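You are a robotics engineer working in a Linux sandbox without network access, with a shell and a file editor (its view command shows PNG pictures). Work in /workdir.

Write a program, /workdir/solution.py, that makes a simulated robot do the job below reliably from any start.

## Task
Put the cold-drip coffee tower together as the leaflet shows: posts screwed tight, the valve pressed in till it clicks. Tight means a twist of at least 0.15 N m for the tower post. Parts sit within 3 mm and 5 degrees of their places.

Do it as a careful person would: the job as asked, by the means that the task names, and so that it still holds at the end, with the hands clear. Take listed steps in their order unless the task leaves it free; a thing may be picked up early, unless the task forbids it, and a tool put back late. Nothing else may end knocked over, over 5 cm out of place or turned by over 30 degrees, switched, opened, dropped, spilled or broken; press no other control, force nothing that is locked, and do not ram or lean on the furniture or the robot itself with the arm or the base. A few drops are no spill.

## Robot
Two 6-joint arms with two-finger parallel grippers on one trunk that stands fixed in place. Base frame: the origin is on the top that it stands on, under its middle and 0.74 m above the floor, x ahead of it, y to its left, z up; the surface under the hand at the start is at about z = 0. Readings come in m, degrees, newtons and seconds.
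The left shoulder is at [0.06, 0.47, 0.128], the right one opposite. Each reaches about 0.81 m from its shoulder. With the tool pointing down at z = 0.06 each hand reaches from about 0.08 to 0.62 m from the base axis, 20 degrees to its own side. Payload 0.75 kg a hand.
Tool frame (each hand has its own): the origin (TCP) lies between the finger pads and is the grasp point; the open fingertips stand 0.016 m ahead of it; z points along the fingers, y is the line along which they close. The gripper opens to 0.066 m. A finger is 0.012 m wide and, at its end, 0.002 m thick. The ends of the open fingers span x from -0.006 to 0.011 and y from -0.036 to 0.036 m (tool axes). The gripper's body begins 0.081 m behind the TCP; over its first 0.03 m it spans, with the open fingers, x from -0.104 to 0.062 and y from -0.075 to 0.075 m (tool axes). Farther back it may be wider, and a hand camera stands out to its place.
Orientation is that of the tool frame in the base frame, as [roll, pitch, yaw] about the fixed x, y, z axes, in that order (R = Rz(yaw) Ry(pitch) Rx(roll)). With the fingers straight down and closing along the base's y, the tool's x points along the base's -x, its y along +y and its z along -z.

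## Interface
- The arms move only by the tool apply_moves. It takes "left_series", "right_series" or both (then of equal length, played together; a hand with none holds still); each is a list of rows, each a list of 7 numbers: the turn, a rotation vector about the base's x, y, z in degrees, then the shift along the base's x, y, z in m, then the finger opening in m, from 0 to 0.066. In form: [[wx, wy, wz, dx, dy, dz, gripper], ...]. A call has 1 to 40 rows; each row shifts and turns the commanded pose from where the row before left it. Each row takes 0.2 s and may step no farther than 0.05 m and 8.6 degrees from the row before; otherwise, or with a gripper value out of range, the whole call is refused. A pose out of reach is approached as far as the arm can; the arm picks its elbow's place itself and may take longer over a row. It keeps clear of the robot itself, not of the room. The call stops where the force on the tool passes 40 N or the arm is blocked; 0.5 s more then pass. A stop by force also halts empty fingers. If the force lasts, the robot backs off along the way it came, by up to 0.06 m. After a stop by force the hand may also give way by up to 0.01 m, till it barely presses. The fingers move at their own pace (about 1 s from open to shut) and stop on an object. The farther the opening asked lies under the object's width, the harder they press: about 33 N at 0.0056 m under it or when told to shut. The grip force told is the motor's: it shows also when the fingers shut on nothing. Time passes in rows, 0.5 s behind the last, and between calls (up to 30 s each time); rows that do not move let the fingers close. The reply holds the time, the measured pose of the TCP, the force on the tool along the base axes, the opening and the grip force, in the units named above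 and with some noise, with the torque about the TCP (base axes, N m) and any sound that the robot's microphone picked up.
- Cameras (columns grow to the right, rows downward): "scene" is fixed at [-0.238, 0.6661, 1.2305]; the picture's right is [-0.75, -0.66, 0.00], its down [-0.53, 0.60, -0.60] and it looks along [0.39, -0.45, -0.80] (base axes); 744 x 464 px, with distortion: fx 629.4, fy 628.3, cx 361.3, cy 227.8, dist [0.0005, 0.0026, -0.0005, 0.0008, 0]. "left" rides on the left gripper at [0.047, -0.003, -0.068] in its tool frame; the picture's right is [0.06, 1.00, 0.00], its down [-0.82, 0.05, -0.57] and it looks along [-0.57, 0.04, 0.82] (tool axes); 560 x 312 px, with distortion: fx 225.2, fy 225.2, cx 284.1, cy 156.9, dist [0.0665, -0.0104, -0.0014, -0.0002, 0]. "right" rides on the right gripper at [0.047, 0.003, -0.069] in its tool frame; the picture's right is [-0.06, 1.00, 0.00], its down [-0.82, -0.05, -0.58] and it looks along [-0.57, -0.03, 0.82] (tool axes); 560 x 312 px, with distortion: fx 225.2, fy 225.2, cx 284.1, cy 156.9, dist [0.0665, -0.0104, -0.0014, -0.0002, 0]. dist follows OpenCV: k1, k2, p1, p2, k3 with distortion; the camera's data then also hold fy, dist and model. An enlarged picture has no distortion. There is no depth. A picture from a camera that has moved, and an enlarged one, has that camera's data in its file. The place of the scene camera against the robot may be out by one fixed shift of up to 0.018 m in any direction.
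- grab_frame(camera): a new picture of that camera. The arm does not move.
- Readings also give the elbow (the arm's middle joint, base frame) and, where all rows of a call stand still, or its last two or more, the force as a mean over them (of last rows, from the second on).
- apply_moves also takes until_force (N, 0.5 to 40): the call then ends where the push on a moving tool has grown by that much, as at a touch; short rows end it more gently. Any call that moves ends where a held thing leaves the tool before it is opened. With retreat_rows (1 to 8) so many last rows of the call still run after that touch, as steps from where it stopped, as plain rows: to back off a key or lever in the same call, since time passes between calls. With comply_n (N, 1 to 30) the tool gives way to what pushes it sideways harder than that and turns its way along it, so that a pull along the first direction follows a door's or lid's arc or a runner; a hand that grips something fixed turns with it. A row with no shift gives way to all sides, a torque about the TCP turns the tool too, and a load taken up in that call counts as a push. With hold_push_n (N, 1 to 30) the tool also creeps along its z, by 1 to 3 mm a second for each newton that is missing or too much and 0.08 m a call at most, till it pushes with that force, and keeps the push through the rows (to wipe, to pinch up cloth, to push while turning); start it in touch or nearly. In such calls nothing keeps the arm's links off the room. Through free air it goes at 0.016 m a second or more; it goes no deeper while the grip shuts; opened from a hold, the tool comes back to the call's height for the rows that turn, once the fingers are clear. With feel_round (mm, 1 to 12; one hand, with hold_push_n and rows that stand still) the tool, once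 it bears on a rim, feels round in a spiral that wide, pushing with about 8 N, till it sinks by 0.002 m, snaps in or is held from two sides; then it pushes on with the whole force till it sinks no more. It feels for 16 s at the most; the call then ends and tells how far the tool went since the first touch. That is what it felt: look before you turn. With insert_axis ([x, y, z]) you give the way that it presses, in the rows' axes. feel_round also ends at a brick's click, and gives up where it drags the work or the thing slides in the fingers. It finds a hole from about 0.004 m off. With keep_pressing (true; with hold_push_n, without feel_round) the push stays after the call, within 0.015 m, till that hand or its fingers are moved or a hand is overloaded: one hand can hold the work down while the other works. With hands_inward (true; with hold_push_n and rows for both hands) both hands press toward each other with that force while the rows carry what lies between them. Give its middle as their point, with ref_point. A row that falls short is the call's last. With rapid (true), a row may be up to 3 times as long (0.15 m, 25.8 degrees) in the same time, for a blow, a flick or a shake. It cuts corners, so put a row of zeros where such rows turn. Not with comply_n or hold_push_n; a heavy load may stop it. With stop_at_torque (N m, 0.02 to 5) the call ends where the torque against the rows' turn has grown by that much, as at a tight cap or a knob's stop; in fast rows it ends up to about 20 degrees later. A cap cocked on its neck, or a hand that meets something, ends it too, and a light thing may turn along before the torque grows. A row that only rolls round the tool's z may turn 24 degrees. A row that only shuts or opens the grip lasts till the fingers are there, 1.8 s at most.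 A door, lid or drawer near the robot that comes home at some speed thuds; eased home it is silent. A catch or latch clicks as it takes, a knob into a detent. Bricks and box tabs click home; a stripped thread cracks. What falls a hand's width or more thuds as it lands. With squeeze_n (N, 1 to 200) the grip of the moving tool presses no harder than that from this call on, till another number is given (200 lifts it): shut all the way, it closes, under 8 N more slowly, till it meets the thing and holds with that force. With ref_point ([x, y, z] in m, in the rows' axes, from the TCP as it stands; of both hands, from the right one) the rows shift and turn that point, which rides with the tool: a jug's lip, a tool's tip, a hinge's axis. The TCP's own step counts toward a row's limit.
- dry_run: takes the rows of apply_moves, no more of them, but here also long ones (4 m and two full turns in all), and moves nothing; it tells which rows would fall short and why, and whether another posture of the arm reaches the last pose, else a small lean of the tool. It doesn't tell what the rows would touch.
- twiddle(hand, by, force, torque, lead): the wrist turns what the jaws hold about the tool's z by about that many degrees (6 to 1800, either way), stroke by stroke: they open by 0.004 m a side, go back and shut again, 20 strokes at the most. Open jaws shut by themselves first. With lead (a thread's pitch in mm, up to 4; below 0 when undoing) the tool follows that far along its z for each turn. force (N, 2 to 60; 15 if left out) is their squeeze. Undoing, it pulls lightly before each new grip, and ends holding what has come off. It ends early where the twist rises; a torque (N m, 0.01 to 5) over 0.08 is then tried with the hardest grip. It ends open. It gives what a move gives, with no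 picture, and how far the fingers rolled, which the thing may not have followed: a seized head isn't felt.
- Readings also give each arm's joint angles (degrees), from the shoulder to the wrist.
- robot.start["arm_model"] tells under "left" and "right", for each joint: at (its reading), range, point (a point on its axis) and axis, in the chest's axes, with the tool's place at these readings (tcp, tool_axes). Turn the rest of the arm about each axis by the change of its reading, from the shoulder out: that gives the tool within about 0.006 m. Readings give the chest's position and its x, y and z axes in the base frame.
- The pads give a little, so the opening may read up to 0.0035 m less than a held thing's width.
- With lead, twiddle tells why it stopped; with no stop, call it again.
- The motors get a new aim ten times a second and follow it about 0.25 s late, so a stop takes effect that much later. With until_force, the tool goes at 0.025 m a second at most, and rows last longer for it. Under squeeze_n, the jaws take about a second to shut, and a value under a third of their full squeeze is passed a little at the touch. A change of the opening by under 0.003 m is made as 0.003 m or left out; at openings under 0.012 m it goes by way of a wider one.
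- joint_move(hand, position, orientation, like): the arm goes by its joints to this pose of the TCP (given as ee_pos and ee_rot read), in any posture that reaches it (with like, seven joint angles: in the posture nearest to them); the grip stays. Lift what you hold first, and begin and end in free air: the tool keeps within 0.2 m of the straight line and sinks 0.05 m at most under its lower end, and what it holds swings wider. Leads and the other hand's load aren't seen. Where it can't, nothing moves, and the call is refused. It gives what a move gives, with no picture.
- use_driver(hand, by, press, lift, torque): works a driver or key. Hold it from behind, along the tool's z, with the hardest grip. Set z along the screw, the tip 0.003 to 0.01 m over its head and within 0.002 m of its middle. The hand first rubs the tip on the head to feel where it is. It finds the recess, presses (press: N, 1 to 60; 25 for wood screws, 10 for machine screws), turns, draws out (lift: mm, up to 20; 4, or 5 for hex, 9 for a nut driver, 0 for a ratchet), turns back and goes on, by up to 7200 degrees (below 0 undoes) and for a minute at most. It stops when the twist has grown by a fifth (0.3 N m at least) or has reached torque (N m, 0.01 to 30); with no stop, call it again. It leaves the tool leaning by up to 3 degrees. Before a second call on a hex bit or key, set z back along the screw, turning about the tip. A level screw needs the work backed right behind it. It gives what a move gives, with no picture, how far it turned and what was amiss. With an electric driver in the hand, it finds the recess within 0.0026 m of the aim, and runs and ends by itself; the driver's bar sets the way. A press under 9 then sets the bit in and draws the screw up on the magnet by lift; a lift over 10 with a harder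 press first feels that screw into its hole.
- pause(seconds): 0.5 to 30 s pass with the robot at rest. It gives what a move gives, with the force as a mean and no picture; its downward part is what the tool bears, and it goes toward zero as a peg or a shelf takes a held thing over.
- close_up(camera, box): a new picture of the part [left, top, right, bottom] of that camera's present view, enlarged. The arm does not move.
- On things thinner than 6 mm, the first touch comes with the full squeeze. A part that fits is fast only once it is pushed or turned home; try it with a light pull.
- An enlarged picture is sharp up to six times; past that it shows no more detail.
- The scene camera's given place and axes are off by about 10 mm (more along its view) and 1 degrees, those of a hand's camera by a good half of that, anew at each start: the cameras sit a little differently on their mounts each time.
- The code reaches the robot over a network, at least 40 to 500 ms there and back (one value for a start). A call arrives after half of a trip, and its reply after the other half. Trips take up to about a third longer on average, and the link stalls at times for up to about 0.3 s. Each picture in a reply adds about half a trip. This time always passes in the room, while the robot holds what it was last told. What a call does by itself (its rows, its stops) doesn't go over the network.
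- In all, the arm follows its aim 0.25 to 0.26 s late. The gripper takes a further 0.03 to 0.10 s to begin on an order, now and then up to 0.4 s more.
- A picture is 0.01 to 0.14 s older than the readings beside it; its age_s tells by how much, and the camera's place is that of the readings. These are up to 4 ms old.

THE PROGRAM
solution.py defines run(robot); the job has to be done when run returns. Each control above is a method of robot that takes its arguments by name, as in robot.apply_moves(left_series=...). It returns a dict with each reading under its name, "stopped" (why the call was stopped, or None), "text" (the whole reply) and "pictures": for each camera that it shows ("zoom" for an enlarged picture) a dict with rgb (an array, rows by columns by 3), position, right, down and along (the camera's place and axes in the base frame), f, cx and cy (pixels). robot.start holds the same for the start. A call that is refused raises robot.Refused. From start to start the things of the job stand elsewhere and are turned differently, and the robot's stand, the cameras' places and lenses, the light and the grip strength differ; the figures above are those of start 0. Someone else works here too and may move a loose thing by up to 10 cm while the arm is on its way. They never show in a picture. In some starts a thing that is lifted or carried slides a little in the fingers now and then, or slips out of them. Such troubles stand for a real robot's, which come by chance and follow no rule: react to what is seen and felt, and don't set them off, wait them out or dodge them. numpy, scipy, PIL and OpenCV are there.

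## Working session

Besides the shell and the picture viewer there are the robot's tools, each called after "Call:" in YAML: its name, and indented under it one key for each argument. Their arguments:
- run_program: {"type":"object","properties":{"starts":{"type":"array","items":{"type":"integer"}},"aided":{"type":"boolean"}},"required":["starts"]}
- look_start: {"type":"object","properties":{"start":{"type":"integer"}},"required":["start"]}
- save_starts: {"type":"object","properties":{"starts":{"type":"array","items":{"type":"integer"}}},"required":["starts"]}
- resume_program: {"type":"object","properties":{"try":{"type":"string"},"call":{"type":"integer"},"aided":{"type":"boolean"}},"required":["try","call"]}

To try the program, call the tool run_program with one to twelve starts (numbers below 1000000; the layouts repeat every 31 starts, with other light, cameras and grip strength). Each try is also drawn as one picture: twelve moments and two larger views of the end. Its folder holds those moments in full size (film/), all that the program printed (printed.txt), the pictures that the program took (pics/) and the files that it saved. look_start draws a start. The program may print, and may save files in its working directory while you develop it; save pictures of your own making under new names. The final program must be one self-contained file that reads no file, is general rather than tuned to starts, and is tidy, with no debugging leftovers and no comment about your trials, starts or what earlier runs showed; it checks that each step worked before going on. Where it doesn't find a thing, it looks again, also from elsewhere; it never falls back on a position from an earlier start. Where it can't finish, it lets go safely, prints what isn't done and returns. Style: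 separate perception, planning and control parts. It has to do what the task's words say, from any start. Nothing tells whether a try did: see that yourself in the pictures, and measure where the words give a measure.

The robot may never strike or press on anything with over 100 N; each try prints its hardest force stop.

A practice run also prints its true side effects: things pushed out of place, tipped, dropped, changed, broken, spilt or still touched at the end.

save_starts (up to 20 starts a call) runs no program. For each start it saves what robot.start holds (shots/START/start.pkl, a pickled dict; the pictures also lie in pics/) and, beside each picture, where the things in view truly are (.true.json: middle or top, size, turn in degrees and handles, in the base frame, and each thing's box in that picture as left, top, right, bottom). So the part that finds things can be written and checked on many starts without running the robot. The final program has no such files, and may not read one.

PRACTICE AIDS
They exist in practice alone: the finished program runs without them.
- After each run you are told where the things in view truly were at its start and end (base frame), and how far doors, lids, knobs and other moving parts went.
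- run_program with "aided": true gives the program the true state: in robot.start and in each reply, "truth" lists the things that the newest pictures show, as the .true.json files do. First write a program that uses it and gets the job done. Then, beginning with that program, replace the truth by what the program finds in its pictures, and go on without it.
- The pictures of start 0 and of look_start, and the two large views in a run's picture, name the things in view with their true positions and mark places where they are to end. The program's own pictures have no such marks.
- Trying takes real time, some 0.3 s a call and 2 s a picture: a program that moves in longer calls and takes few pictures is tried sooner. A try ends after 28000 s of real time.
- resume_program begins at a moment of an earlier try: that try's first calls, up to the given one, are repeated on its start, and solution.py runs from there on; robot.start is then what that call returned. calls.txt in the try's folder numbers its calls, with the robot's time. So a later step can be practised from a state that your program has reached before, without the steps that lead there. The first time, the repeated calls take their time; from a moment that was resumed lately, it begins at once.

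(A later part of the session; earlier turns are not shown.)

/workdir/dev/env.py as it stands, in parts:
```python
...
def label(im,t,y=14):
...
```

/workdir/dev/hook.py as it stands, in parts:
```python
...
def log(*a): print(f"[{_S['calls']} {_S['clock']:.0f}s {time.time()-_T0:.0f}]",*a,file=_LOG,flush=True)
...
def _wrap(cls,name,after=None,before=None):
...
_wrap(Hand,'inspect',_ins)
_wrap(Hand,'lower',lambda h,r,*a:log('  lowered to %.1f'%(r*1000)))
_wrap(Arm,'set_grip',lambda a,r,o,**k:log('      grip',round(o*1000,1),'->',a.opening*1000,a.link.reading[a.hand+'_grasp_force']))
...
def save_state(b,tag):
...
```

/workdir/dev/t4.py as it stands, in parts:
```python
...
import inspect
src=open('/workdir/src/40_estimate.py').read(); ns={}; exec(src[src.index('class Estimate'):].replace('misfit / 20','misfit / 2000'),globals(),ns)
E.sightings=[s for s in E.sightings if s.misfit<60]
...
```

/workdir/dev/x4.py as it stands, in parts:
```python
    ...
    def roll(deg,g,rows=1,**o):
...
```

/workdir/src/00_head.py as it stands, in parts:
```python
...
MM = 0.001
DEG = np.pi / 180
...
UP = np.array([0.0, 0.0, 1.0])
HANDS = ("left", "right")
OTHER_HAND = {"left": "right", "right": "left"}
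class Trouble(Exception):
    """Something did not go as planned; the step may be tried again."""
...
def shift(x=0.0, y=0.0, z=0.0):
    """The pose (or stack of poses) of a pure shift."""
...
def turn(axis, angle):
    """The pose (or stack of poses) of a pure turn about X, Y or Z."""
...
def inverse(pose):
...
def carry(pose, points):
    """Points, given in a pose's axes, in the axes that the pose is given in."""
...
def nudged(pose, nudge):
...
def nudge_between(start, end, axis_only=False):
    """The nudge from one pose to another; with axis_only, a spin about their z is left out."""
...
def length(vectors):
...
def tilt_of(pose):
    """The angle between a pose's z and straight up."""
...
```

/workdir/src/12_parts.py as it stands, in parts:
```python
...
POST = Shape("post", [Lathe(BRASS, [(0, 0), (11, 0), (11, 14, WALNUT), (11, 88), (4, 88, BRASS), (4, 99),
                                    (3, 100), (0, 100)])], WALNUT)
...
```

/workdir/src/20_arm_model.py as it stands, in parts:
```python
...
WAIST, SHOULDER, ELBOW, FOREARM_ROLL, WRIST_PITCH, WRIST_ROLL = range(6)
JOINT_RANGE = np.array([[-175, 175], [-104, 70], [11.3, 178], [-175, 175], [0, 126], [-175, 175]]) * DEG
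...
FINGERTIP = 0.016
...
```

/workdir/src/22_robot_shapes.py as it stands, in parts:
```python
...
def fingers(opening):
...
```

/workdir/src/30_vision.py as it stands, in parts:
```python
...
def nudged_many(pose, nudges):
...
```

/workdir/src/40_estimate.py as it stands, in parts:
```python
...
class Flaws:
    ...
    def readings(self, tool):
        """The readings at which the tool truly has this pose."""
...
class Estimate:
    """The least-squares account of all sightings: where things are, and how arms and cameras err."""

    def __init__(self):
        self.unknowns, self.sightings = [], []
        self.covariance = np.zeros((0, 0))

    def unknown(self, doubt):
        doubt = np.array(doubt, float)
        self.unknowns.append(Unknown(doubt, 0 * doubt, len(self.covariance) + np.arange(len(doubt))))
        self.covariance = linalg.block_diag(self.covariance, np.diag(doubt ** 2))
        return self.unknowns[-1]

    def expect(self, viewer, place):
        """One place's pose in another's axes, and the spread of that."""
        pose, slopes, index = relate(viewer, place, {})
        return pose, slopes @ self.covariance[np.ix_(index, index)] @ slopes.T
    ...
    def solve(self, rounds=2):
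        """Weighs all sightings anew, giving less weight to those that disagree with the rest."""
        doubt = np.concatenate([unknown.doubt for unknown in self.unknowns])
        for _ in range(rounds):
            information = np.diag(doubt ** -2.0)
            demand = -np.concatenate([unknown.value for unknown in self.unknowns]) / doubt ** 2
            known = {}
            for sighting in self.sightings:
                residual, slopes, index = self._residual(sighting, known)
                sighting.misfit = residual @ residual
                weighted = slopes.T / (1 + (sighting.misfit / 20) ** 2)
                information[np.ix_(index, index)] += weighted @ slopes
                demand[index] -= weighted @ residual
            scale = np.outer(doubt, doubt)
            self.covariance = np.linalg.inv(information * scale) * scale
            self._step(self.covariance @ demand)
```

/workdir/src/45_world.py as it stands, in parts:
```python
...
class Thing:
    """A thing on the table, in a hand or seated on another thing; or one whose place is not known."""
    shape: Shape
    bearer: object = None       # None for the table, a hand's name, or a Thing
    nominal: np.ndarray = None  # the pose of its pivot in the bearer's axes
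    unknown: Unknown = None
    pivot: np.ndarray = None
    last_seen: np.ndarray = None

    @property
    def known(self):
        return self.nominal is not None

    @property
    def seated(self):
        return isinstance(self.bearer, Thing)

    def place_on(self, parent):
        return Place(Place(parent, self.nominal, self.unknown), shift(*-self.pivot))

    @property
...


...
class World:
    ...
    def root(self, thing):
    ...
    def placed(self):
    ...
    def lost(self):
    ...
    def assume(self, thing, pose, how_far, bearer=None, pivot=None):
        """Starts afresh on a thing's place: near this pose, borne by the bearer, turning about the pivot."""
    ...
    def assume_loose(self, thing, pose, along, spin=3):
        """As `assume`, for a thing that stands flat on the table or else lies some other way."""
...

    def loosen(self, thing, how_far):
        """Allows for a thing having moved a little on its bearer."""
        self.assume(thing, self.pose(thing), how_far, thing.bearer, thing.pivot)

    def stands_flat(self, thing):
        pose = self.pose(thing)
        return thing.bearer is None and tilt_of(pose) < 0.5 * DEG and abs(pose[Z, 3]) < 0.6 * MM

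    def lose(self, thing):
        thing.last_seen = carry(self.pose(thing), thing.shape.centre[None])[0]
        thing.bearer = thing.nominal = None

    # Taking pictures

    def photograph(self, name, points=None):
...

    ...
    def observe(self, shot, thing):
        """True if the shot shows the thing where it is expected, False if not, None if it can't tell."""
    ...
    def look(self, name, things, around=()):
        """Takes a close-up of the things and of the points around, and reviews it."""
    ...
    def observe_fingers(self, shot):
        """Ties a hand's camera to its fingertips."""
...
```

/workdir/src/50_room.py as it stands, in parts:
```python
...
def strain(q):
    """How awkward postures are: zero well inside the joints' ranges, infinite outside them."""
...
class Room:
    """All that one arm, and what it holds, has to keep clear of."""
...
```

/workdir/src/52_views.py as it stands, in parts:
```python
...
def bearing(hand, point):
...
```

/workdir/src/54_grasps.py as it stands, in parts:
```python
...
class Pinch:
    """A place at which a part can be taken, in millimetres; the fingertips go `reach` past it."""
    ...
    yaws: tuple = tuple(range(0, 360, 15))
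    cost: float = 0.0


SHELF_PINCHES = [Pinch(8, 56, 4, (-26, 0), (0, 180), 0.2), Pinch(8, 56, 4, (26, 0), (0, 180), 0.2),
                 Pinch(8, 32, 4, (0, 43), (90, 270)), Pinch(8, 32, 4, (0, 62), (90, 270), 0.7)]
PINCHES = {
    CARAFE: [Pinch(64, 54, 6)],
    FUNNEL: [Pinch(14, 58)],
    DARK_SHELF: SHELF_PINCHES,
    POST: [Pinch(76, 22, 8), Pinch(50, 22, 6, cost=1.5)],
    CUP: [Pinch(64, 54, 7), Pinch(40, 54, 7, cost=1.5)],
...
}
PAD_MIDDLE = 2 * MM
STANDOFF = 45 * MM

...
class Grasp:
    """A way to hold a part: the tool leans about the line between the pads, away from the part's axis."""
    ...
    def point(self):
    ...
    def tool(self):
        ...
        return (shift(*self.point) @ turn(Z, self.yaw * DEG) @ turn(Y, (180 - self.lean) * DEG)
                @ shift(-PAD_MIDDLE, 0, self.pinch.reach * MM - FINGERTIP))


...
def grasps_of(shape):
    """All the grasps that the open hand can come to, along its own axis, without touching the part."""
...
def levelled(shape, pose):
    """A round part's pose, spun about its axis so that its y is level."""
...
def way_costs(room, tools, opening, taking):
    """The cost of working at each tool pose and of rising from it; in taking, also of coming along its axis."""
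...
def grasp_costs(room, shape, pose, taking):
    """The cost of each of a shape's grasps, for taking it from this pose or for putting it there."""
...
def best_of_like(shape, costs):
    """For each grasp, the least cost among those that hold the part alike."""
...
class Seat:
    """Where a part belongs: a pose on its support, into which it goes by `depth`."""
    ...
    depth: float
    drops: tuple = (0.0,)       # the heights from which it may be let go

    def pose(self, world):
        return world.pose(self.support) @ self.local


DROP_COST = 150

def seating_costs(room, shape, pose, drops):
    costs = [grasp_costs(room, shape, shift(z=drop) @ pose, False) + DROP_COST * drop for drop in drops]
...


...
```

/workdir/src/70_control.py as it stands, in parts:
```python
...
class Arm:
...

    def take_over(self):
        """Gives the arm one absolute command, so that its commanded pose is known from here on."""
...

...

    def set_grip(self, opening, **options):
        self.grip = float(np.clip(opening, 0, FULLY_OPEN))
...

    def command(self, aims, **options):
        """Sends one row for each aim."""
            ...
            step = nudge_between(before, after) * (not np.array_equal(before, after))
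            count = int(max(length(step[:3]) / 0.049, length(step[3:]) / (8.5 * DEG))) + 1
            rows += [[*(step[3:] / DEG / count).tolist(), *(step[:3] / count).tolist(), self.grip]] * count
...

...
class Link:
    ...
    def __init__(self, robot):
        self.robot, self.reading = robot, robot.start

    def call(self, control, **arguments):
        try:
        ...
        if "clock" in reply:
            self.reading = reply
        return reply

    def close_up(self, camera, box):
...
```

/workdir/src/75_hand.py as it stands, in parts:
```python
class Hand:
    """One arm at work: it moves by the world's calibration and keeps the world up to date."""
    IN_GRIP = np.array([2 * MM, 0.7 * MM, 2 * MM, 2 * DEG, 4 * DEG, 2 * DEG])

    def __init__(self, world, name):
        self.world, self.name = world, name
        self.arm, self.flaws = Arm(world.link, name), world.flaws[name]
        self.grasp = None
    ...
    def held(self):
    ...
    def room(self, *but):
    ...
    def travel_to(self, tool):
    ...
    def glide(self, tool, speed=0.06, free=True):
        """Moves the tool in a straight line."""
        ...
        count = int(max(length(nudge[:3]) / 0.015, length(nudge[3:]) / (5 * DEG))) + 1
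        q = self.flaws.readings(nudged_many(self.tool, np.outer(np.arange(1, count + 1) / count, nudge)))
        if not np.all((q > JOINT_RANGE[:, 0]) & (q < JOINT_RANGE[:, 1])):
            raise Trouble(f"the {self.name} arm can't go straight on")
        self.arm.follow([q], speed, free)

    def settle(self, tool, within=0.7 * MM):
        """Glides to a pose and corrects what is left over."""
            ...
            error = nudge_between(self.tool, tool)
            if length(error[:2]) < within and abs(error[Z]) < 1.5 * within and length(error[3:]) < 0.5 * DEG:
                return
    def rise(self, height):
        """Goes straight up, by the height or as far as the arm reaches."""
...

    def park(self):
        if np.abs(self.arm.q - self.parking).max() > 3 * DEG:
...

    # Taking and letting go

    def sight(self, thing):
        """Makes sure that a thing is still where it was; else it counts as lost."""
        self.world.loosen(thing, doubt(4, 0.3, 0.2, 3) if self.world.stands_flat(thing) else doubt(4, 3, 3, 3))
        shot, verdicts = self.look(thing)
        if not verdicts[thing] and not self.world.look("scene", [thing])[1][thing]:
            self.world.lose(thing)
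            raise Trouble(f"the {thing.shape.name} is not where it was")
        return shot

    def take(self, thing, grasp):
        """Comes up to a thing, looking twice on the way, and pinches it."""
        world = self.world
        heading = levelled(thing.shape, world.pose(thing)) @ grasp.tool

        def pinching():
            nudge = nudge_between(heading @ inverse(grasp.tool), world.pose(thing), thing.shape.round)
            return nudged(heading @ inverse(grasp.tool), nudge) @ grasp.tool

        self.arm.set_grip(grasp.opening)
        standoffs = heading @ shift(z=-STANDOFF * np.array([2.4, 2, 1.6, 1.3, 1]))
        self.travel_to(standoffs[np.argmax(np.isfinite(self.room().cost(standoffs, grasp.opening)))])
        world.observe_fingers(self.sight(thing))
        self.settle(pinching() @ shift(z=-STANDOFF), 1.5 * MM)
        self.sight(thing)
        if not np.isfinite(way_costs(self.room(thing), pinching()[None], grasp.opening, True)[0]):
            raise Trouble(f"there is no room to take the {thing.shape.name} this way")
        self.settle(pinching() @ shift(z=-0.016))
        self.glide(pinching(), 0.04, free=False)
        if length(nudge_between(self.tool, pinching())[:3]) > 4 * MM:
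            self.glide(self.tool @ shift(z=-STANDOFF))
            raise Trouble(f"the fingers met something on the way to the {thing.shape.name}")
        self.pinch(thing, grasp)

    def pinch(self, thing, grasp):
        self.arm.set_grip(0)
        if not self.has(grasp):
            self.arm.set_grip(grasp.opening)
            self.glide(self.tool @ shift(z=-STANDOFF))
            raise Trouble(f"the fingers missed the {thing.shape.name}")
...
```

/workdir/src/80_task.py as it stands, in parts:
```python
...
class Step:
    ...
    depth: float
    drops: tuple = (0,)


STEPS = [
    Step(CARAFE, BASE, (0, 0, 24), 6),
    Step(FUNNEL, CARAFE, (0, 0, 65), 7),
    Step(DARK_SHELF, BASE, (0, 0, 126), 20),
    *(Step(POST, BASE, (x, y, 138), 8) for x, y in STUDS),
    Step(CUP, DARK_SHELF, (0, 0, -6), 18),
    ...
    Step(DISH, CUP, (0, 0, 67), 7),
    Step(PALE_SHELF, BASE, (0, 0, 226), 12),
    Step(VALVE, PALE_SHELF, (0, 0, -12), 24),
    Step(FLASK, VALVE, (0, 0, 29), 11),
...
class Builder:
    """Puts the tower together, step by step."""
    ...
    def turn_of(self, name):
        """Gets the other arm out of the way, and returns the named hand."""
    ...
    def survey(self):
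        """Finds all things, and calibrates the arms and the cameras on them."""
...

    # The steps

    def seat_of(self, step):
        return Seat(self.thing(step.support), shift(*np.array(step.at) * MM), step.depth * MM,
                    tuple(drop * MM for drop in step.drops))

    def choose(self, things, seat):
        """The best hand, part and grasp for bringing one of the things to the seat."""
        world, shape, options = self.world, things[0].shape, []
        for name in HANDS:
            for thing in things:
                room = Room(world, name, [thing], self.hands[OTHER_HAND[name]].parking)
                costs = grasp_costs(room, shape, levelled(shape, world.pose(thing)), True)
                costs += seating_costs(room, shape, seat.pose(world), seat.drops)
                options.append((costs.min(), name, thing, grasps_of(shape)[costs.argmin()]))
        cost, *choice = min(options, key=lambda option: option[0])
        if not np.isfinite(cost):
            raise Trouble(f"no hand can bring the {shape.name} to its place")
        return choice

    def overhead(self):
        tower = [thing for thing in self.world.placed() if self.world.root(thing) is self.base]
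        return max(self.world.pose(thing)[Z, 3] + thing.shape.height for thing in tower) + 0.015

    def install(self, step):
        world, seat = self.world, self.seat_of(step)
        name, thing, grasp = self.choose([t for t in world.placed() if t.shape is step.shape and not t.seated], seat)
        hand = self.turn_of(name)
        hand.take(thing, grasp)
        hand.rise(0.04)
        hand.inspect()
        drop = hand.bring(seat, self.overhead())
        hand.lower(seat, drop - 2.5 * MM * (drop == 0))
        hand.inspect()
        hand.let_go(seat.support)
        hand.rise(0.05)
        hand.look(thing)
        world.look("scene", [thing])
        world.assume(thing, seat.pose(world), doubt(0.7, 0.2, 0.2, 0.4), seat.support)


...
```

```bash
cd /workdir && python3 - <<'EOF'
import re
def sub(f,a,b,n=1):
    s=open(f).read(); assert s.count(a)>=1,(f,a); open(f,'w').write(s.replace(a,b) if n==0 else s.replace(a,b,n))
# estimate
f='src/40_estimate.py'
sub(f,'''    """The least-squares account of all sightings: where things are, and how arms and cameras err."""

    def __init__(self):
        self.unknowns, self.sightings = [], []
        self.covariance = np.zeros((0, 0))
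''','''    """The least-squares account of all sightings: where things are, and how arms and cameras err."""
    FADING = 0.25

    def __init__(self):
        self.unknowns, self.sightings = [], []
        self.covariance = np.zeros((0, 0))
        self.earlier_values, self.earlier_information = np.zeros(0), np.zeros((0, 0))
''')
sub(f,'''        doubt = np.concatenate([unknown.doubt for unknown in self.unknowns])
        for _ in range(rounds):
            information = np.diag(doubt ** -2.0)
            demand = -np.concatenate([unknown.value for unknown in self.unknowns]) / doubt ** 2
''','''        doubt = np.concatenate([unknown.doubt for unknown in self.unknowns])
        fresh = doubt[len(self.earlier_values):]
        for _ in range(rounds):
            information = linalg.block_diag(self.earlier_information, np.diag(fresh ** -2.0))
            values = np.concatenate([unknown.value for unknown in self.unknowns])
            demand = information @ (np.append(self.earlier_values, 0 * fresh) - values)
''')
s=open(f).read().rstrip('\n')+'''

    def sum_up(self, unknowns):
        """Keeps what the sightings tell of these unknowns, a little faded, and forgets all else."""
        index = np.concatenate([unknown.index for unknown in unknowns])
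        doubt = np.concatenate([unknown.doubt for unknown in unknowns])
        scale = np.outer(doubt, doubt)
        information = (1 - self.FADING) * np.linalg.inv(self.covariance[np.ix_(index, index)] / scale)
        information += self.FADING * np.eye(len(index))
        self.covariance, self.earlier_information = np.linalg.inv(information) * scale, information / scale
        self.earlier_values = np.concatenate([unknown.value for unknown in unknowns])
        self.unknowns, self.sightings = unknowns, []
        for unknown, new_index in zip(unknowns, np.arange(len(index)).reshape(-1, 6)):
            unknown.index = new_index


'''
open(f,'w').write(s)
f='src/45_world.py'
sub(f,'''    # Taking pictures
''','''    def sum_up(self):
        """Closes the account of the shots so far; they can't be read again."""
        unknowns = [camera.unknown for camera in self.cameras.values()] + list(self.finger_errors.values())
        unknowns += [unknown for flaws in self.flaws.values() for unknown in (flaws.foot.unknown, flaws.offsets)]
        self.estimate.sum_up(unknowns + [thing.unknown for thing in self.things if thing.known])
        self._stances = {}

    # Taking pictures
''')
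sub(f,'''    def loosen(self, thing, how_far):
        """Allows for a thing having moved a little on its bearer."""
        self.assume(thing, self.pose(thing), how_far, thing.bearer, thing.pivot)
''','''    def loosen(self, thing, how_far):
        """Allows for a thing having moved a little on its bearer."""
        self.assume(thing, self.pose(thing), how_far, thing.bearer, thing.pivot)

    def loosen_on_table(self, thing, along):
        flat = self.stands_flat(thing)
        self.loosen(thing, doubt(along, 0.15, 0.08, 0.5 * along) if flat else doubt(along, *[0.75 * along] * 3))
''')
sub(f,'''        self.assume(thing, self.pose(thing), how_far, thing.bearer, thing.pivot)

    def loosen_on_table(self, thing, along):
        flat = self.stands_flat(thing)
        self.loosen(thing, doubt(along, 0.15, 0.08, 0.5 * along) if flat else doubt(along, *[0.75 * along] * 3))
''','''        self.assume(thing, self.pose(thing), how_far, thing.bearer, thing.pivot)

    def loosen_on_table(self, thing, along):
        """Allows for a thing having been pushed by some millimetres."""
        if self.stands_flat(thing):
            self.assume_loose(thing, self.pose(thing), along, spin=0.5 * along)
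        else:
            self.loosen(thing, doubt(along, 0.75 * along, 0.75 * along, 0.75 * along))
''')
sub(f,'''        return thing.bearer is None and tilt_of(pose) < 0.5 * DEG and abs(pose[Z, 3]) < 0.6 * MM''','''        return thing.bearer is None and tilt_of(pose) < 1 * DEG and abs(pose[Z, 3]) < 2 * MM''')
# grasps
f='src/54_grasps.py'
sub(f,'''    cost: float = 0.0


SHELF''','''    cost: float = 0.0
    on_pad: float = 2       # where along the tool's x the pads meet the part


SHELF''')
sub(f,"POST: [Pinch(76, 22, 8), Pinch(50, 22, 6, cost=1.5)],","POST: [Pinch(74, 22, 8, on_pad=0), Pinch(50, 22, 8, cost=1.5, on_pad=0)],")
sub(f,"PAD_MIDDLE = 2 * MM\n","")
sub(f,"shift(-PAD_MIDDLE, 0, self.pinch.reach * MM - FINGERTIP))","shift(-self.pinch.on_pad * MM, 0, self.pinch.reach * MM - FINGERTIP))")
sub(f,'''    drops: tuple = (0.0,)       # the heights from which it may be let go
''','''    drops: tuple = (0.0,)       # the heights from which it may be let go
    twist: float = 0.0          # how far it is turned clockwise before it is let go
''')
s=open(f).read(); s=s[:s.index('def seating_costs')]+'''def seating_costs(room, shape, pose, seat):
    """The cost of each of a shape's grasps, for putting it on the seat, which is at this pose."""
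    costs = [np.mean([grasp_costs(room, shape, shift(z=drop) @ pose @ turn(Z, -twist), False)
                      for twist in {0, seat.twist}], axis=0) + DROP_COST * drop for drop in seat.drops]
    return best_of_like(shape, np.min(costs, axis=0))


def placements(room, thing, grasp, pose, seat):
    """The poses, best first, at which a held thing can be let go on the seat, spun any way that is alike."""
    spins = np.arange(0, 360 if thing.shape.round else 1, 10) * DEG
    goals = np.concatenate([shift(z=drop) @ pose @ turn(Z, spins) for drop in seat.drops])
    tools = [goals @ turn(Z, -twist) @ inverse(thing.local) for twist in {0, seat.twist}]
    costs = sum(way_costs(room, way, grasp.release, False) for way in tools)
    costs += DROP_COST * np.repeat(seat.drops, len(spins))
    costs[~(np.ptp(room.flaws.readings(np.array(tools)), axis=0).max(axis=1) < np.pi)] = np.inf
    return goals[np.argsort(costs)[:np.isfinite(costs).sum()]]


@dataclass(frozen=True)
class Stroke:
    """A way to turn a standing post: come to it by `entry`, change to `grasp`, and swing about the post."""
    entry: Grasp
    grasp: Grasp
    back: float         # how far it can swing counterclockwise from the grasp's yaw
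    sweep: float        # and then clockwise
    cost: float


TURNING_PINCHES = [PINCHES[POST][0], PINCHES[POST][1], Pinch(26, 22, 8, on_pad=0)]


def best_stroke(room, pose):
    """The stroke that gets most turning done. The pose of the post must not be spun."""
    yaw = bearing(room.hand, pose[:3, 3]) / DEG
    entries = [Grasp(TURNING_PINCHES[0], lean, yaw) for lean in range(0, 70, 10)]
    costs = way_costs(room, pose @ np.array([entry.tool for entry in entries]), entries[0].opening, True)
    entry, spins = entries[costs.argmin()], np.arange(-165, 166, 5) * DEG
    strokes = [Stroke(entry, entry, 0, 0, np.inf)]
    for pinch, lean in itertools.product(TURNING_PINCHES, (0, 15, 25, 35, 45, 55)):
        grasp = Grasp(pinch, lean, yaw)
        if (lean > 0 and pinch is TURNING_PINCHES[-1]) or strokes[-1].sweep > 1.5 * np.pi:
            continue
        tools = pose @ turn(Z, spins) @ grasp.tool
        steady = np.append(np.abs(np.diff(room.flaws.readings(tools), axis=0)).max(axis=1) < 15 * DEG, True)
        runs, _ = ndimage.label(np.isfinite(room.cost(tools, grasp.opening)) & steady)
        free = spins[(runs == runs[len(spins) // 2]) & (runs > 0)]
        if len(free) > 6:
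            cost = costs.min() + 2 * np.pi / np.ptp(free) + lean / 40 + pinch.cost / 10
            strokes.append(Stroke(entry, grasp, free.max(), np.ptp(free), cost))
    return min(strokes, key=lambda stroke: stroke.cost)


def best_poke(room, point):
    """The cost and the tool pose for pressing down on a point with the shut fingers."""
    lean, aside = np.array(list(itertools.product(range(0, 70, 10), range(-45, 46, 15)))).T * DEG
    tools = (shift(*point) @ turn(Z, bearing(room.hand, point) + aside) @ turn(Y, np.pi - lean)
             @ shift(-3 * MM, 0, -FINGERTIP))
    costs = way_costs(room, shift(z=7 * MM) @ tools, 0, False) + 0.1 * np.abs(aside)
    return costs.min(), tools[costs.argmin()]


'''
open(f,'w').write(s)
# control
f='src/70_control.py'
sub(f,'''    def set_grip(self''','''    def roll(self, angle):
        """Turns the wrist alone, which may go faster than other turns."""
        count = int(abs(angle) / (20 * DEG)) + 1
        shares = np.minimum(np.arange(1, count + 2) / count, 1)
        self.command(self.aim + np.outer(shares * angle, np.eye(6)[WRIST_ROLL]), row_turn=21 * DEG)

    def set_grip(self''')
sub(f,"def command(self, aims, **options):","def command(self, aims, row_turn=8.5 * DEG, **options):")
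sub(f,"length(step[3:]) / (8.5 * DEG))) + 1","length(step[3:]) / row_turn)) + 1")
sub(f,'''    def take_over(self):''','''    @property
    def push(self):
        """The force with which the tool presses down; the joints' friction adds up to 5 N."""
        return self.link.reading[self.hand + "_force"][Z]

    @property
    def twist(self):
        """The torque with which the wrist rolls forward."""
        return -self.link.tool(self.hand)[:3, Z] @ self.link.reading[self.hand + "_ft_torque"]

    def take_over(self):''')
sub(f,'''        self.robot, self.reading = robot, robot.start
''','''        self.robot, self.reading = robot, robot.start
        self.clicks = 0
''')
sub(f,'''            self.reading = reply
''','''            self.reading = reply
            self.clicks += "click" in reply["text"]
''')
EOF
python3 - <<'EOF'
s=open('/workdir/src/75_hand.py').read()
a=s.index('    # Taking and letting go')
s=s[:a].replace("abs(error[Z]) < 1.5 * within and","abs(error[Z]) < 2.5 * MM and").replace('''    def park(self):''','''    def swing(self, axis, angle):
        """Turns the hand about the z of a pose."""
        if length(nudge_between(axis @ turn(Y, np.pi), self.tool, True)[3:]) < 3 * DEG:
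            self.arm.roll(-angle)
        else:
            spins = np.linspace(0, angle, int(abs(angle) / (4 * DEG)) + 2)[1:]
            self.follow(axis @ turn(Z, spins) @ inverse(axis) @ self.tool, 0.2, False)

    def park(self):''').replace('''        q = self.flaws.readings(nudged_many(self.tool, np.outer(np.arange(1, count + 1) / count, nudge)))
        if not np.all((q > JOINT_RANGE[:, 0]) & (q < JOINT_RANGE[:, 1])):
            raise Trouble(f"the {self.name} arm can't go straight on")
        self.arm.follow([q], speed, free)
''','''        self.follow(nudged_many(self.tool, np.outer(np.arange(1, count + 1) / count, nudge)), speed, free)

    def follow(self, tools, speed, free):
        q = self.flaws.readings(tools)
        steps = np.abs(np.diff(q, axis=0, prepend=self.arm.q[None]))
        if not np.all((q > JOINT_RANGE[:, 0]) & (q < JOINT_RANGE[:, 1]) & (steps < 60 * DEG)):
            raise Trouble(f"the {self.name} arm can't go straight on")
        self.arm.follow([q], speed, free)
''')+'''    # Taking and letting go

    def sight(self, thing):
        """Makes sure that a thing is still where it was; else it counts as lost."""
        self.world.loosen_on_table(self.world.root(thing), 1.5 if thing.seated else 4)
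        shot, verdicts = self.look(thing)
        if not verdicts[thing] and not self.world.look("scene", [thing])[1][thing]:
            self.world.lose(thing)
            raise Trouble(f"the {thing.shape.name} is not where it was")
        return shot

    def reach(self, thing, grasp, pose):
        """Brings the open fingers round a thing, looking twice on the way. `pose` gives the thing's spin."""
        def pinching():
            return nudged(pose, nudge_between(pose, self.world.pose(thing), thing.shape.round)) @ grasp.tool

        self.arm.set_grip(grasp.opening)
        standoffs = pinching() @ shift(z=-STANDOFF * np.array([2.4, 2, 1.6, 1.3, 1]))
        self.travel_to(standoffs[np.argmax(np.isfinite(self.room().cost(standoffs, grasp.opening)))])
        self.world.observe_fingers(self.sight(thing))
        self.settle(pinching() @ shift(z=-STANDOFF), 1.5 * MM)
        self.sight(thing)
        if not np.isfinite(way_costs(self.room(thing), pinching()[None], grasp.opening, True)[0]):
            raise Trouble(f"there is no room to take the {thing.shape.name} this way")
        self.settle(pinching() @ shift(z=-0.016))
        self.glide(pinching(), 0.04, free=False)
        if self.arm.push > self.TOUCH or length(nudge_between(self.tool, pinching())[:3]) > 6 * MM:
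            self.glide(self.tool @ shift(z=-STANDOFF))
            raise Trouble(f"the fingers met something on the way to the {thing.shape.name}")

    def take(self, thing, grasp):
        world = self.world
        self.reach(thing, grasp, levelled(thing.shape, world.pose(thing)))
        self.pinch(thing, grasp)
        pose = world.pose(thing)
        aside = carry(inverse(self.tool) @ pose, grasp.point[None])[0, Y]
        world.assume(thing, shift(*-aside * self.tool[:3, Y]) @ pose, self.IN_GRIP, self.name, grasp.point)
        self.grasp = grasp

    def pinch(self, thing, grasp):
        self.arm.set_grip(0)
        if not self.has(grasp):
            self.arm.set_grip(grasp.opening)
            self.glide(self.tool @ shift(z=-STANDOFF))
            raise Trouble(f"the fingers missed the {thing.shape.name}")

    def has(self, grasp):
        return -4.5 * MM < self.arm.opening - grasp.width < 2 * MM

    def inspect(self, *others):
        """Finds out how the held thing lies in the fingers now; returns the shot."""
        thing = self.held
        if not self.has(self.grasp):
            raise Trouble(f"the {thing.shape.name} has slipped")
        self.world.loosen(thing, self.IN_GRIP)
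        shot, verdicts = self.look(thing, *others)
        if not verdicts[thing]:
            self.world.loosen(thing, self.IN_GRIP * 3)
            if not self.world.observe(shot, thing):
                raise Trouble(f"the {thing.shape.name} can't be made out in the hand")
        return shot

    def let_go(self, support):
        thing = self.held
        self.arm.set_grip(self.grasp.release)
        self.world.assume(thing, self.world.pose(thing), doubt(2, 3, 3, 2), support)
        self.rise(0.05)

    # Setting down

    def aim(self, goal, height):
        """The tool pose that brings the held thing to a height over its goal."""
        pose = self.world.pose(self.held)
        nudge = nudge_between(pose, shift(z=height) @ goal, self.held.shape.round)
        return nudged(pose, nudge) @ inverse(self.held.local)

    def height_over(self, goal):
        return self.world.pose(self.held)[Z, 3] - goal[Z, 3]

    def bring(self, seat, overhead):
        """Carries the held thing to well over its seat; returns the height at which it is to be let go."""
        world, thing = self.world, self.held
        for goal in placements(self.room(), thing, self.grasp, seat.pose(world), seat)[:4]:
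            heights = np.linspace(max(overhead - goal[Z, 3], seat.depth + 0.02), seat.depth + 0.01, 8)
            tools = shift(z=heights) @ goal @ inverse(thing.local)
            try:
                self.travel_to(tools[np.argmax(strain(self.flaws.readings(tools)) < 1)])
            except Interrupted:
                raise
            except Trouble:
                continue
            return goal[Z, 3] - seat.pose(world)[Z, 3]
        raise Trouble(f"the {thing.shape.name} can't be set down as it is held")

    def insert(self, seat, drop):
        """Lines the held thing up with its seat and lowers it; where it catches, tries a little to the side."""
        world, thing = self.world, self.held
        self.inspect()
        if self.height_over(seat.pose(world)) > seat.depth + 0.03:
            self.glide(self.aim(seat.pose(world), self.height_over(seat.pose(world))))
        for aside in self.TRIALS:
            self.glide(self.aim(seat.pose(world), seat.depth + 8 * MM))
            self.inspect()
            world.look("scene", [thing, seat.support or thing])
            goal = shift(*aside) @ seat.pose(world)
            self.settle(self.aim(goal, seat.depth + 3 * MM), 0.5 * MM)
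            self.lower(goal, seat.depth, drop or -0.015)
            self.inspect()
            if self.height_over(seat.pose(world)) < drop + seat.slack and tilt_of(world.pose(thing)) < 5 * DEG:
                return
            self.rise(seat.depth + 4 * MM - self.height_over(goal))
            world.loosen_on_table(world.root(seat.support), 1.5)
        raise Trouble(f"the {thing.shape.name} doesn't go into its place")

    def lower(self, goal, depth, until):
        """Lowers the held thing in short steps, till it is at this height or something bears it."""
        wanted = self.height_over(goal)
        while wanted > until:
            wanted = max(wanted - (8 * MM if 10 * MM < wanted < depth - 4 * MM else 3 * MM), until)
            self.glide(self.aim(goal, wanted), 0.03, free=False)
            if self.arm.push > self.TOUCH:
                return

    # Fastening

    def screw(self, post, stroke):
        """Turns a post down on its stud, stroke by stroke, till the wrist feels it tight."""
        def axis():
            return shift(*self.world.pose(post)[:3, 3])

        self.reach(post, stroke.entry, axis())
        self.glide(axis() @ stroke.grasp.tool)
        spin, turned, firm = 0.0, 0.0, 0
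        while firm < 2:
            if turned > self.MOST_TURNING:
                raise Trouble("a post doesn't get tight")
            self.swing(axis(), stroke.back - spin)
            spin = stroke.back
            self.world.loosen(post, doubt(0.2, 1, 0.2, 1))
            self.sight(post)
            self.settle(axis() @ turn(Z, spin) @ stroke.grasp.tool)
            self.pinch(post, stroke.grasp)
            pieces = int(stroke.sweep / (85 * DEG)) + 1
            for _ in range(pieces):
                self.swing(axis(), -stroke.sweep / pieces)
                spin, turned = spin - stroke.sweep / pieces, turned + stroke.sweep / pieces
                firm = firm + 1 if self.arm.twist > self.TIGHT * np.cos(stroke.grasp.lean * DEG) else 0
                if firm == 2:
                    break
            self.arm.set_grip(stroke.grasp.opening)
        self.swing(axis(), -spin)
        self.glide(axis() @ stroke.entry.tool)
        self.glide(self.tool @ shift(z=-STANDOFF))

    def press(self, thing, point, tool):
        """Presses on a point of a thing with the shut fingers, ever harder, till it clicks."""
        self.arm.set_grip(0)
        self.travel_to(shift(z=0.03) @ tool)
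        self.world.loosen(thing, doubt(1, 3, 2, 1))
        self.sight(thing)
        tool = shift(*carry(self.world.pose(thing), point[None])[0] - carry(tool, np.array([[3 * MM, 0, FINGERTIP]]))[0]) @ tool
        self.settle(shift(z=0.012) @ tool)
        clicks = self.world.link.clicks
        for depth in np.arange(-6, 60, 2) * MM:
            self.glide(shift(z=-depth) @ tool, 0.03, free=False)
            if self.world.link.clicks > clicks or self.arm.push > self.HARD_PUSH:
                break
        self.rise(0.04)


'''
s=s.replace('''4 * DEG, 2 * DEG])
''','''4 * DEG, 2 * DEG])
    TOUCH, HARD_PUSH = 8.0, 29.0
    TIGHT, MOST_TURNING = 0.19, 7 * 2 * np.pi
    TRIALS = np.array([(0, 0), (0, 0), (2, 0), (-1, 1.7), (-1, -1.7), (1.5, 2.6), (-3, 0), (1.5, -2.6)]) * MM
''',1)
open('/workdir/src/75_hand.py','w').write(s)

s=open('/workdir/src/54_grasps.py').read()
s=s.replace('''    twist: float = 0.0          # how far it is turned clockwise before it is let go
''','''    twist: float = 0.0          # how far it is turned clockwise before it is let go
    slack: float = 3.5 * MM     # how far above it the part may come to rest
''')
open('/workdir/src/54_grasps.py','w').write(s)

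s=open('/workdir/src/80_task.py').read()
s=s.replace('''    drops: tuple = (0,)

''','''    drops: tuple = (0,)
    fastening: float = 0    # how much of the way is made by screwing or pressing

''',1).replace("(0, 0, 126), 20","(0, 0, 124), 22").replace("(x, y, 138), 8)","(x, y, 136), 10, fastening=5)").replace("(0, 0, 226)","(0, 0, 224)").replace("(0, 0, -12), 24)","(0, 0, -12), 24, fastening=12)")
a=s.index('    # The steps')
s=s[:a]+'''    # The steps

    def seat_of(self, step):
        """Where the step's part is let go."""
        support, local = self.thing(step.support), shift(*np.array(step.at) * MM)
        drops = tuple(drop * MM for drop in step.drops)
        if step.shape is POST:
            return Seat(support, shift(z=step.fastening * MM) @ local, (step.depth - step.fastening) * MM, twist=50 * DEG)
        return Seat(support, local, step.depth * MM, drops, slack=(3.5 + step.fastening) * MM)

    def room_of(self, name, *but):
        return Room(self.world, name, but, self.hands[OTHER_HAND[name]].parking)

    def choose(self, things, seat):
        """The best hand, part and grasp for bringing one of the things to the seat."""
        world, shape, options = self.world, things[0].shape, []
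        for name in HANDS:
            seating = seating_costs(self.room_of(name, *things), shape, seat.pose(world), seat)
            for thing in things:
                costs = seating + grasp_costs(self.room_of(name, thing), shape, levelled(shape, world.pose(thing)), True)
                options.append((costs.min(), name, thing, grasps_of(shape)[costs.argmin()]))
        cost, *choice = min(options, key=lambda option: option[0])
        if not np.isfinite(cost):
            raise Trouble(f"no hand can bring the {shape.name} to its place")
        return choice

    def overhead(self):
        tower = [thing for thing in self.world.placed() if self.world.root(thing) is self.base]
        return max(self.world.pose(thing)[Z, 3] + thing.shape.height for thing in tower) + 0.015

    def place(self, step):
        world, seat = self.world, self.seat_of(step)
        name, thing, grasp = self.choose([t for t in world.placed() if t.shape is step.shape and not t.seated], seat)
        hand = self.turn_of(name)
        hand.take(thing, grasp)
        hand.rise(0.04)
        hand.inspect()
        world.loosen_on_table(self.base, 1)
        hand.insert(seat, hand.bring(seat, self.overhead()))
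        if seat.twist:
            hand.swing(shift(*seat.pose(world)[:3, 3]), -seat.twist)
        hand.let_go(seat.support)
        world.assume(thing, seat.pose(world), doubt(0.7, 0.3 + step.fastening / 2, 0.3, 0.4), seat.support)
        hand.look(thing)
        world.look("scene", [thing])
        return thing

    def screw(self, post):
        axis = shift(*self.world.pose(post)[:3, 3])
        strokes = {name: best_stroke(self.room_of(name), axis) for name in HANDS}
        name = min(HANDS, key=lambda name: strokes[name].cost)
        if not np.isfinite(strokes[name].cost):
            raise Trouble("no hand can turn a post")
        self.turn_of(name).screw(post, strokes[name])

    def press(self, valve):
        floor = 0.029 * UP
        pokes = {name: best_poke(self.room_of(name), carry(self.world.pose(valve), floor[None])[0]) for name in HANDS}
        name = min(HANDS, key=lambda name: pokes[name][0])
        if not np.isfinite(pokes[name][0]):
            raise Trouble("no hand can press the valve")
        self.turn_of(name).press(valve, floor, pokes[name][1])

    def install(self, step):
        world = self.world
        world.sum_up()
        thing = self.place(step)
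        if step.fastening:
            (self.screw if step.shape is POST else self.press)(thing)
            support = self.thing(step.support)
            world.assume(thing, world.pose(support) @ shift(*np.array(step.at) * MM), doubt(0.3, 0.3, 0.3, 0.4), support)
            world.loosen_on_table(self.base, 2)
            world.look("scene", [self.base, thing])


def run(robot):
    builder = Builder(robot)
    builder.survey()
    for step in STEPS:
        builder.install(step)
'''
open('/workdir/src/80_task.py','w').write(s)
s=open('/workdir/dev/hook.py').read()
s=s.replace("_wrap(Hand,'lower',lambda h,r,*a:log('  lowered to %.1f'%(r*1000)))","""_wrap(Hand,'lower',lambda h,r,g,*a:log('  lowered to %.1f'%(h.height_over(g)*1000)))
_wrap(Hand,'swing',lambda h,r,ax,a:log('      swing %.0f twist %.3f'%(a/DEG,h.arm.twist),'F',h.world.link.reading[h.name+'_force'],'off',(inverse(ax)@h.tool@shift(z=.008))[:3,3]*1000))
_wrap(Hand,'screw',before=lambda h,p,k:log('  screw',h.name,'entry',k.entry.lean,'pinch',k.grasp.pinch.height,'lean',k.grasp.lean,'back %.0f sweep %.0f'%(k.back/DEG,k.sweep/DEG)))
_wrap(Hand,'press',before=lambda h,t,p,T:log('  press',h.name,'slant %.0f'%(180-tilt_of(T)/DEG)))
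_wrap(Builder,'screw',before=lambda b,t:save_state(b,'screw'))
_wrap(Builder,'press',before=lambda b,t:save_state(b,'press'))""")
open('/workdir/dev/hook.py','w').write(s)
EOF
cd /workdir && dev/mk.sh
```

```text
2493 solution.py
```

Call:
run_program:
  starts: [0,13]
  aided: true

```text
start 0: the program ran to its end; ended at 395 s after 207 calls; force stops 0; side effects: wj drip post2 is still touched; picture: runs/019_start0/film.png
truly, at the start (base frame, m): coffee tower base middle [0.187, -0.078, 0.073], turned 87.0 degrees; coffee carafe middle [0.338, 0.053, 0.036], turned 118.0 degrees; carafe funnel middle [0.009, 0.15, 0.01], turned -9.0 degrees; dark tower shelf middle [0.23, 0.29, 0.018], turned -90.0 degrees; pale tower shelf middle [0.368, 0.373, 0.015], turned 77.0 degrees; grounds cup middle [0.511, -0.364, 0.037], turned -118.0 degrees; filter stone middle [0.259, -0.37, 0.022], turned -27.0 degrees; sprinkler dish middle [0.423, -0.497, 0.01], turned -168.0 degrees; water flask middle [0.219, -0.476, 0.04], turned -95.0 degrees; flask lid middle [0.509, -0.139, 0.014], turned 76.0 degrees; tower post middle [0.105, -0.206, 0.05], turned -84.0 degrees; tower post middle [0.284, -0.24, 0.05], turned -70.0 degrees; tower post middle [0.164, -0.241, 0.05], turned -111.0 degrees; drip valve middle [0.403, -0.062, 0.02], turned 23.0 degrees; leaflet middle [0.556, 0.289, 0.133], turned -91.0 degrees
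truly, at the end (base frame, m): coffee tower base middle [0.167, -0.109, 0.073], turned 101.0 degrees; coffee carafe middle [0.181, -0.107, 0.06], turned -16.0 degrees; carafe funnel middle [0.181, -0.108, 0.099], turned -158.0 degrees; dark tower shelf middle [0.155, -0.11, 0.13], turned 100.0 degrees; pale tower shelf middle [0.368, 0.373, 0.015], turned 77.0 degrees; grounds cup middle [0.511, -0.364, 0.037], turned -118.0 degrees; filter stone middle [0.259, -0.37, 0.022], turned -27.0 degrees; sprinkler dish middle [0.423, -0.497, 0.01], turned -168.0 degrees; water flask middle [0.219, -0.476, 0.04], turned -95.0 degrees; flask lid middle [0.509, -0.139, 0.014], turned 76.0 degrees; tower post middle [0.105, -0.21, 0.05], turned -106.0 degrees; tower post middle [0.193, -0.177, 0.186], turned 23.0 degrees; tower post middle [0.164, -0.241, 0.05], turned -111.0 degrees; drip valve middle [0.403, -0.062, 0.02], turned 23.0 degrees; leaflet middle [0.556, 0.289, 0.133], turned -91.0 degrees
e 2447, in g
    r=f(self,*a,**k)
  File "solution.py", line 2021, in swing
    self.arm.roll(-angle)
    ~~~~~~~~~~~~~^^^^^^^^
  File "solution.py", line 1883, in roll
    self.command(self.aim + np.outer(shares * angle, np.eye(6)[WRIST_ROLL]), row_turn=21 * DEG)
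    ~~~~~~~~~~~~^^^^^^^^^^^^^^^^^^^^^^^^^^^^^^^^^^^^^^^^^^^^^^^^^^^^^^^^^^^^^^^^^^^^^^^^^^^^^^^
  File "solution.py", line 2397, in _cm
    try: _cmd(self,aims,**o)
         ~~~~^^^^^^^^^^^^^^^
  File "solution.py", line 1903, in command
    raise Interrupted(reply["stopped"] or "a pose was out of reach")
<run_path>.Interrupted: stopped in row 5 (right hand): the held thing left the tool; the commanded pose is now the measured one

real 356s, in calls 317s, calls 207, cwd /workdir/runs/019_start0

start 13: the program ran to its end; ended at 258 s after 144 calls; force stops 0; side effects: wj drip post1 is still touched; picture: runs/019_start13/film.png
truly, at the start (base frame, m): coffee tower base middle [0.443, 0.052, 0.073], turned -178.0 degrees; coffee carafe middle [0.464, 0.194, 0.036], turned -59.0 degrees; carafe funnel middle [0.35, -0.111, 0.01], turned -62.0 degrees; dark tower shelf middle [0.228, 0.292, 0.018], turned -81.0 degrees; pale tower shelf middle [0.433, 0.415, 0.014], turned 165.0 degrees; grounds cup middle [0.646, -0.302, 0.037], turned -170.0 degrees; filter stone middle [0.284, 0.009, 0.022], turned -155.0 degrees; sprinkler dish middle [0.59, -0.093, 0.01], turned 175.0 degrees; water flask middle [0.232, -0.397, 0.04], turned -36.0 degrees; flask lid middle [0.34, -0.439, 0.014], turned -50.0 degrees; tower post middle [0.151, -0.088, 0.05], turned -52.0 degrees; tower post middle [0.367, -0.236, 0.05], turned -85.0 degrees; tower post middle [0.271, -0.19, 0.05], turned -119.0 degrees; drip valve middle [0.648, -0.202, 0.02], turned 24.0 degrees; leaflet middle [0.654, 0.29, 0.133], turned -90.0 degrees
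truly, at the end (base frame, m): coffee tower base middle [0.443, 0.052, 0.073], turned -178.0 degrees; coffee carafe middle [0.443, 0.065, 0.06], turned 168.0 degrees; carafe funnel middle [0.443, 0.065, 0.099], turned -108.0 degrees; dark tower shelf middle [0.444, 0.04, 0.13], turned -178.0 degrees; pale tower shelf middle [0.433, 0.415, 0.014], turned 165.0 degrees; grounds cup middle [0.646, -0.302, 0.037], turned -170.0 degrees; sprinkler dish middle [0.59, -0.093, 0.01], turned 175.0 degrees; water flask middle [0.232, -0.397, 0.04], turned -36.0 degrees; flask lid middle [0.34, -0.439, 0.014], turned -50.0 degrees; tower post middle [0.15, -0.088, 0.085], turned -53.0 degrees; drip valve middle [0.648, -0.202, 0.02], turned 24.0 degrees
 File "solution.py", line 2490, in run
    try: (globals().get('dev_run') or _run)(robot)
         ~~~~~~~~~~~~~~~~~~~~~~~~~~~~~~~~~~^^^^^^^
  File "solution.py", line 2378, in run
    builder.install(step)
    ~~~~~~~~~~~~~~~^^^^^^
  File "solution.py", line 2447, in g
    r=f(self,*a,**k)
  File "solution.py", line 2365, in install
    thing = self.place(step)
  File "solution.py", line 2337, in place
    hand.insert(seat, hand.bring(seat, self.overhead()))
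                      ~~~~~~~~~~^^^^^^^^^^^^^^^^^^^^^^^
  File "solution.py", line 2139, in bring
    raise Trouble(f"the {thing.shape.name} can't be set down as it is held")
<run_path>.Trouble: the post can't be set down as it is held

real 228s, in calls 184s, calls 144, cwd /workdir/runs/019_start13
```

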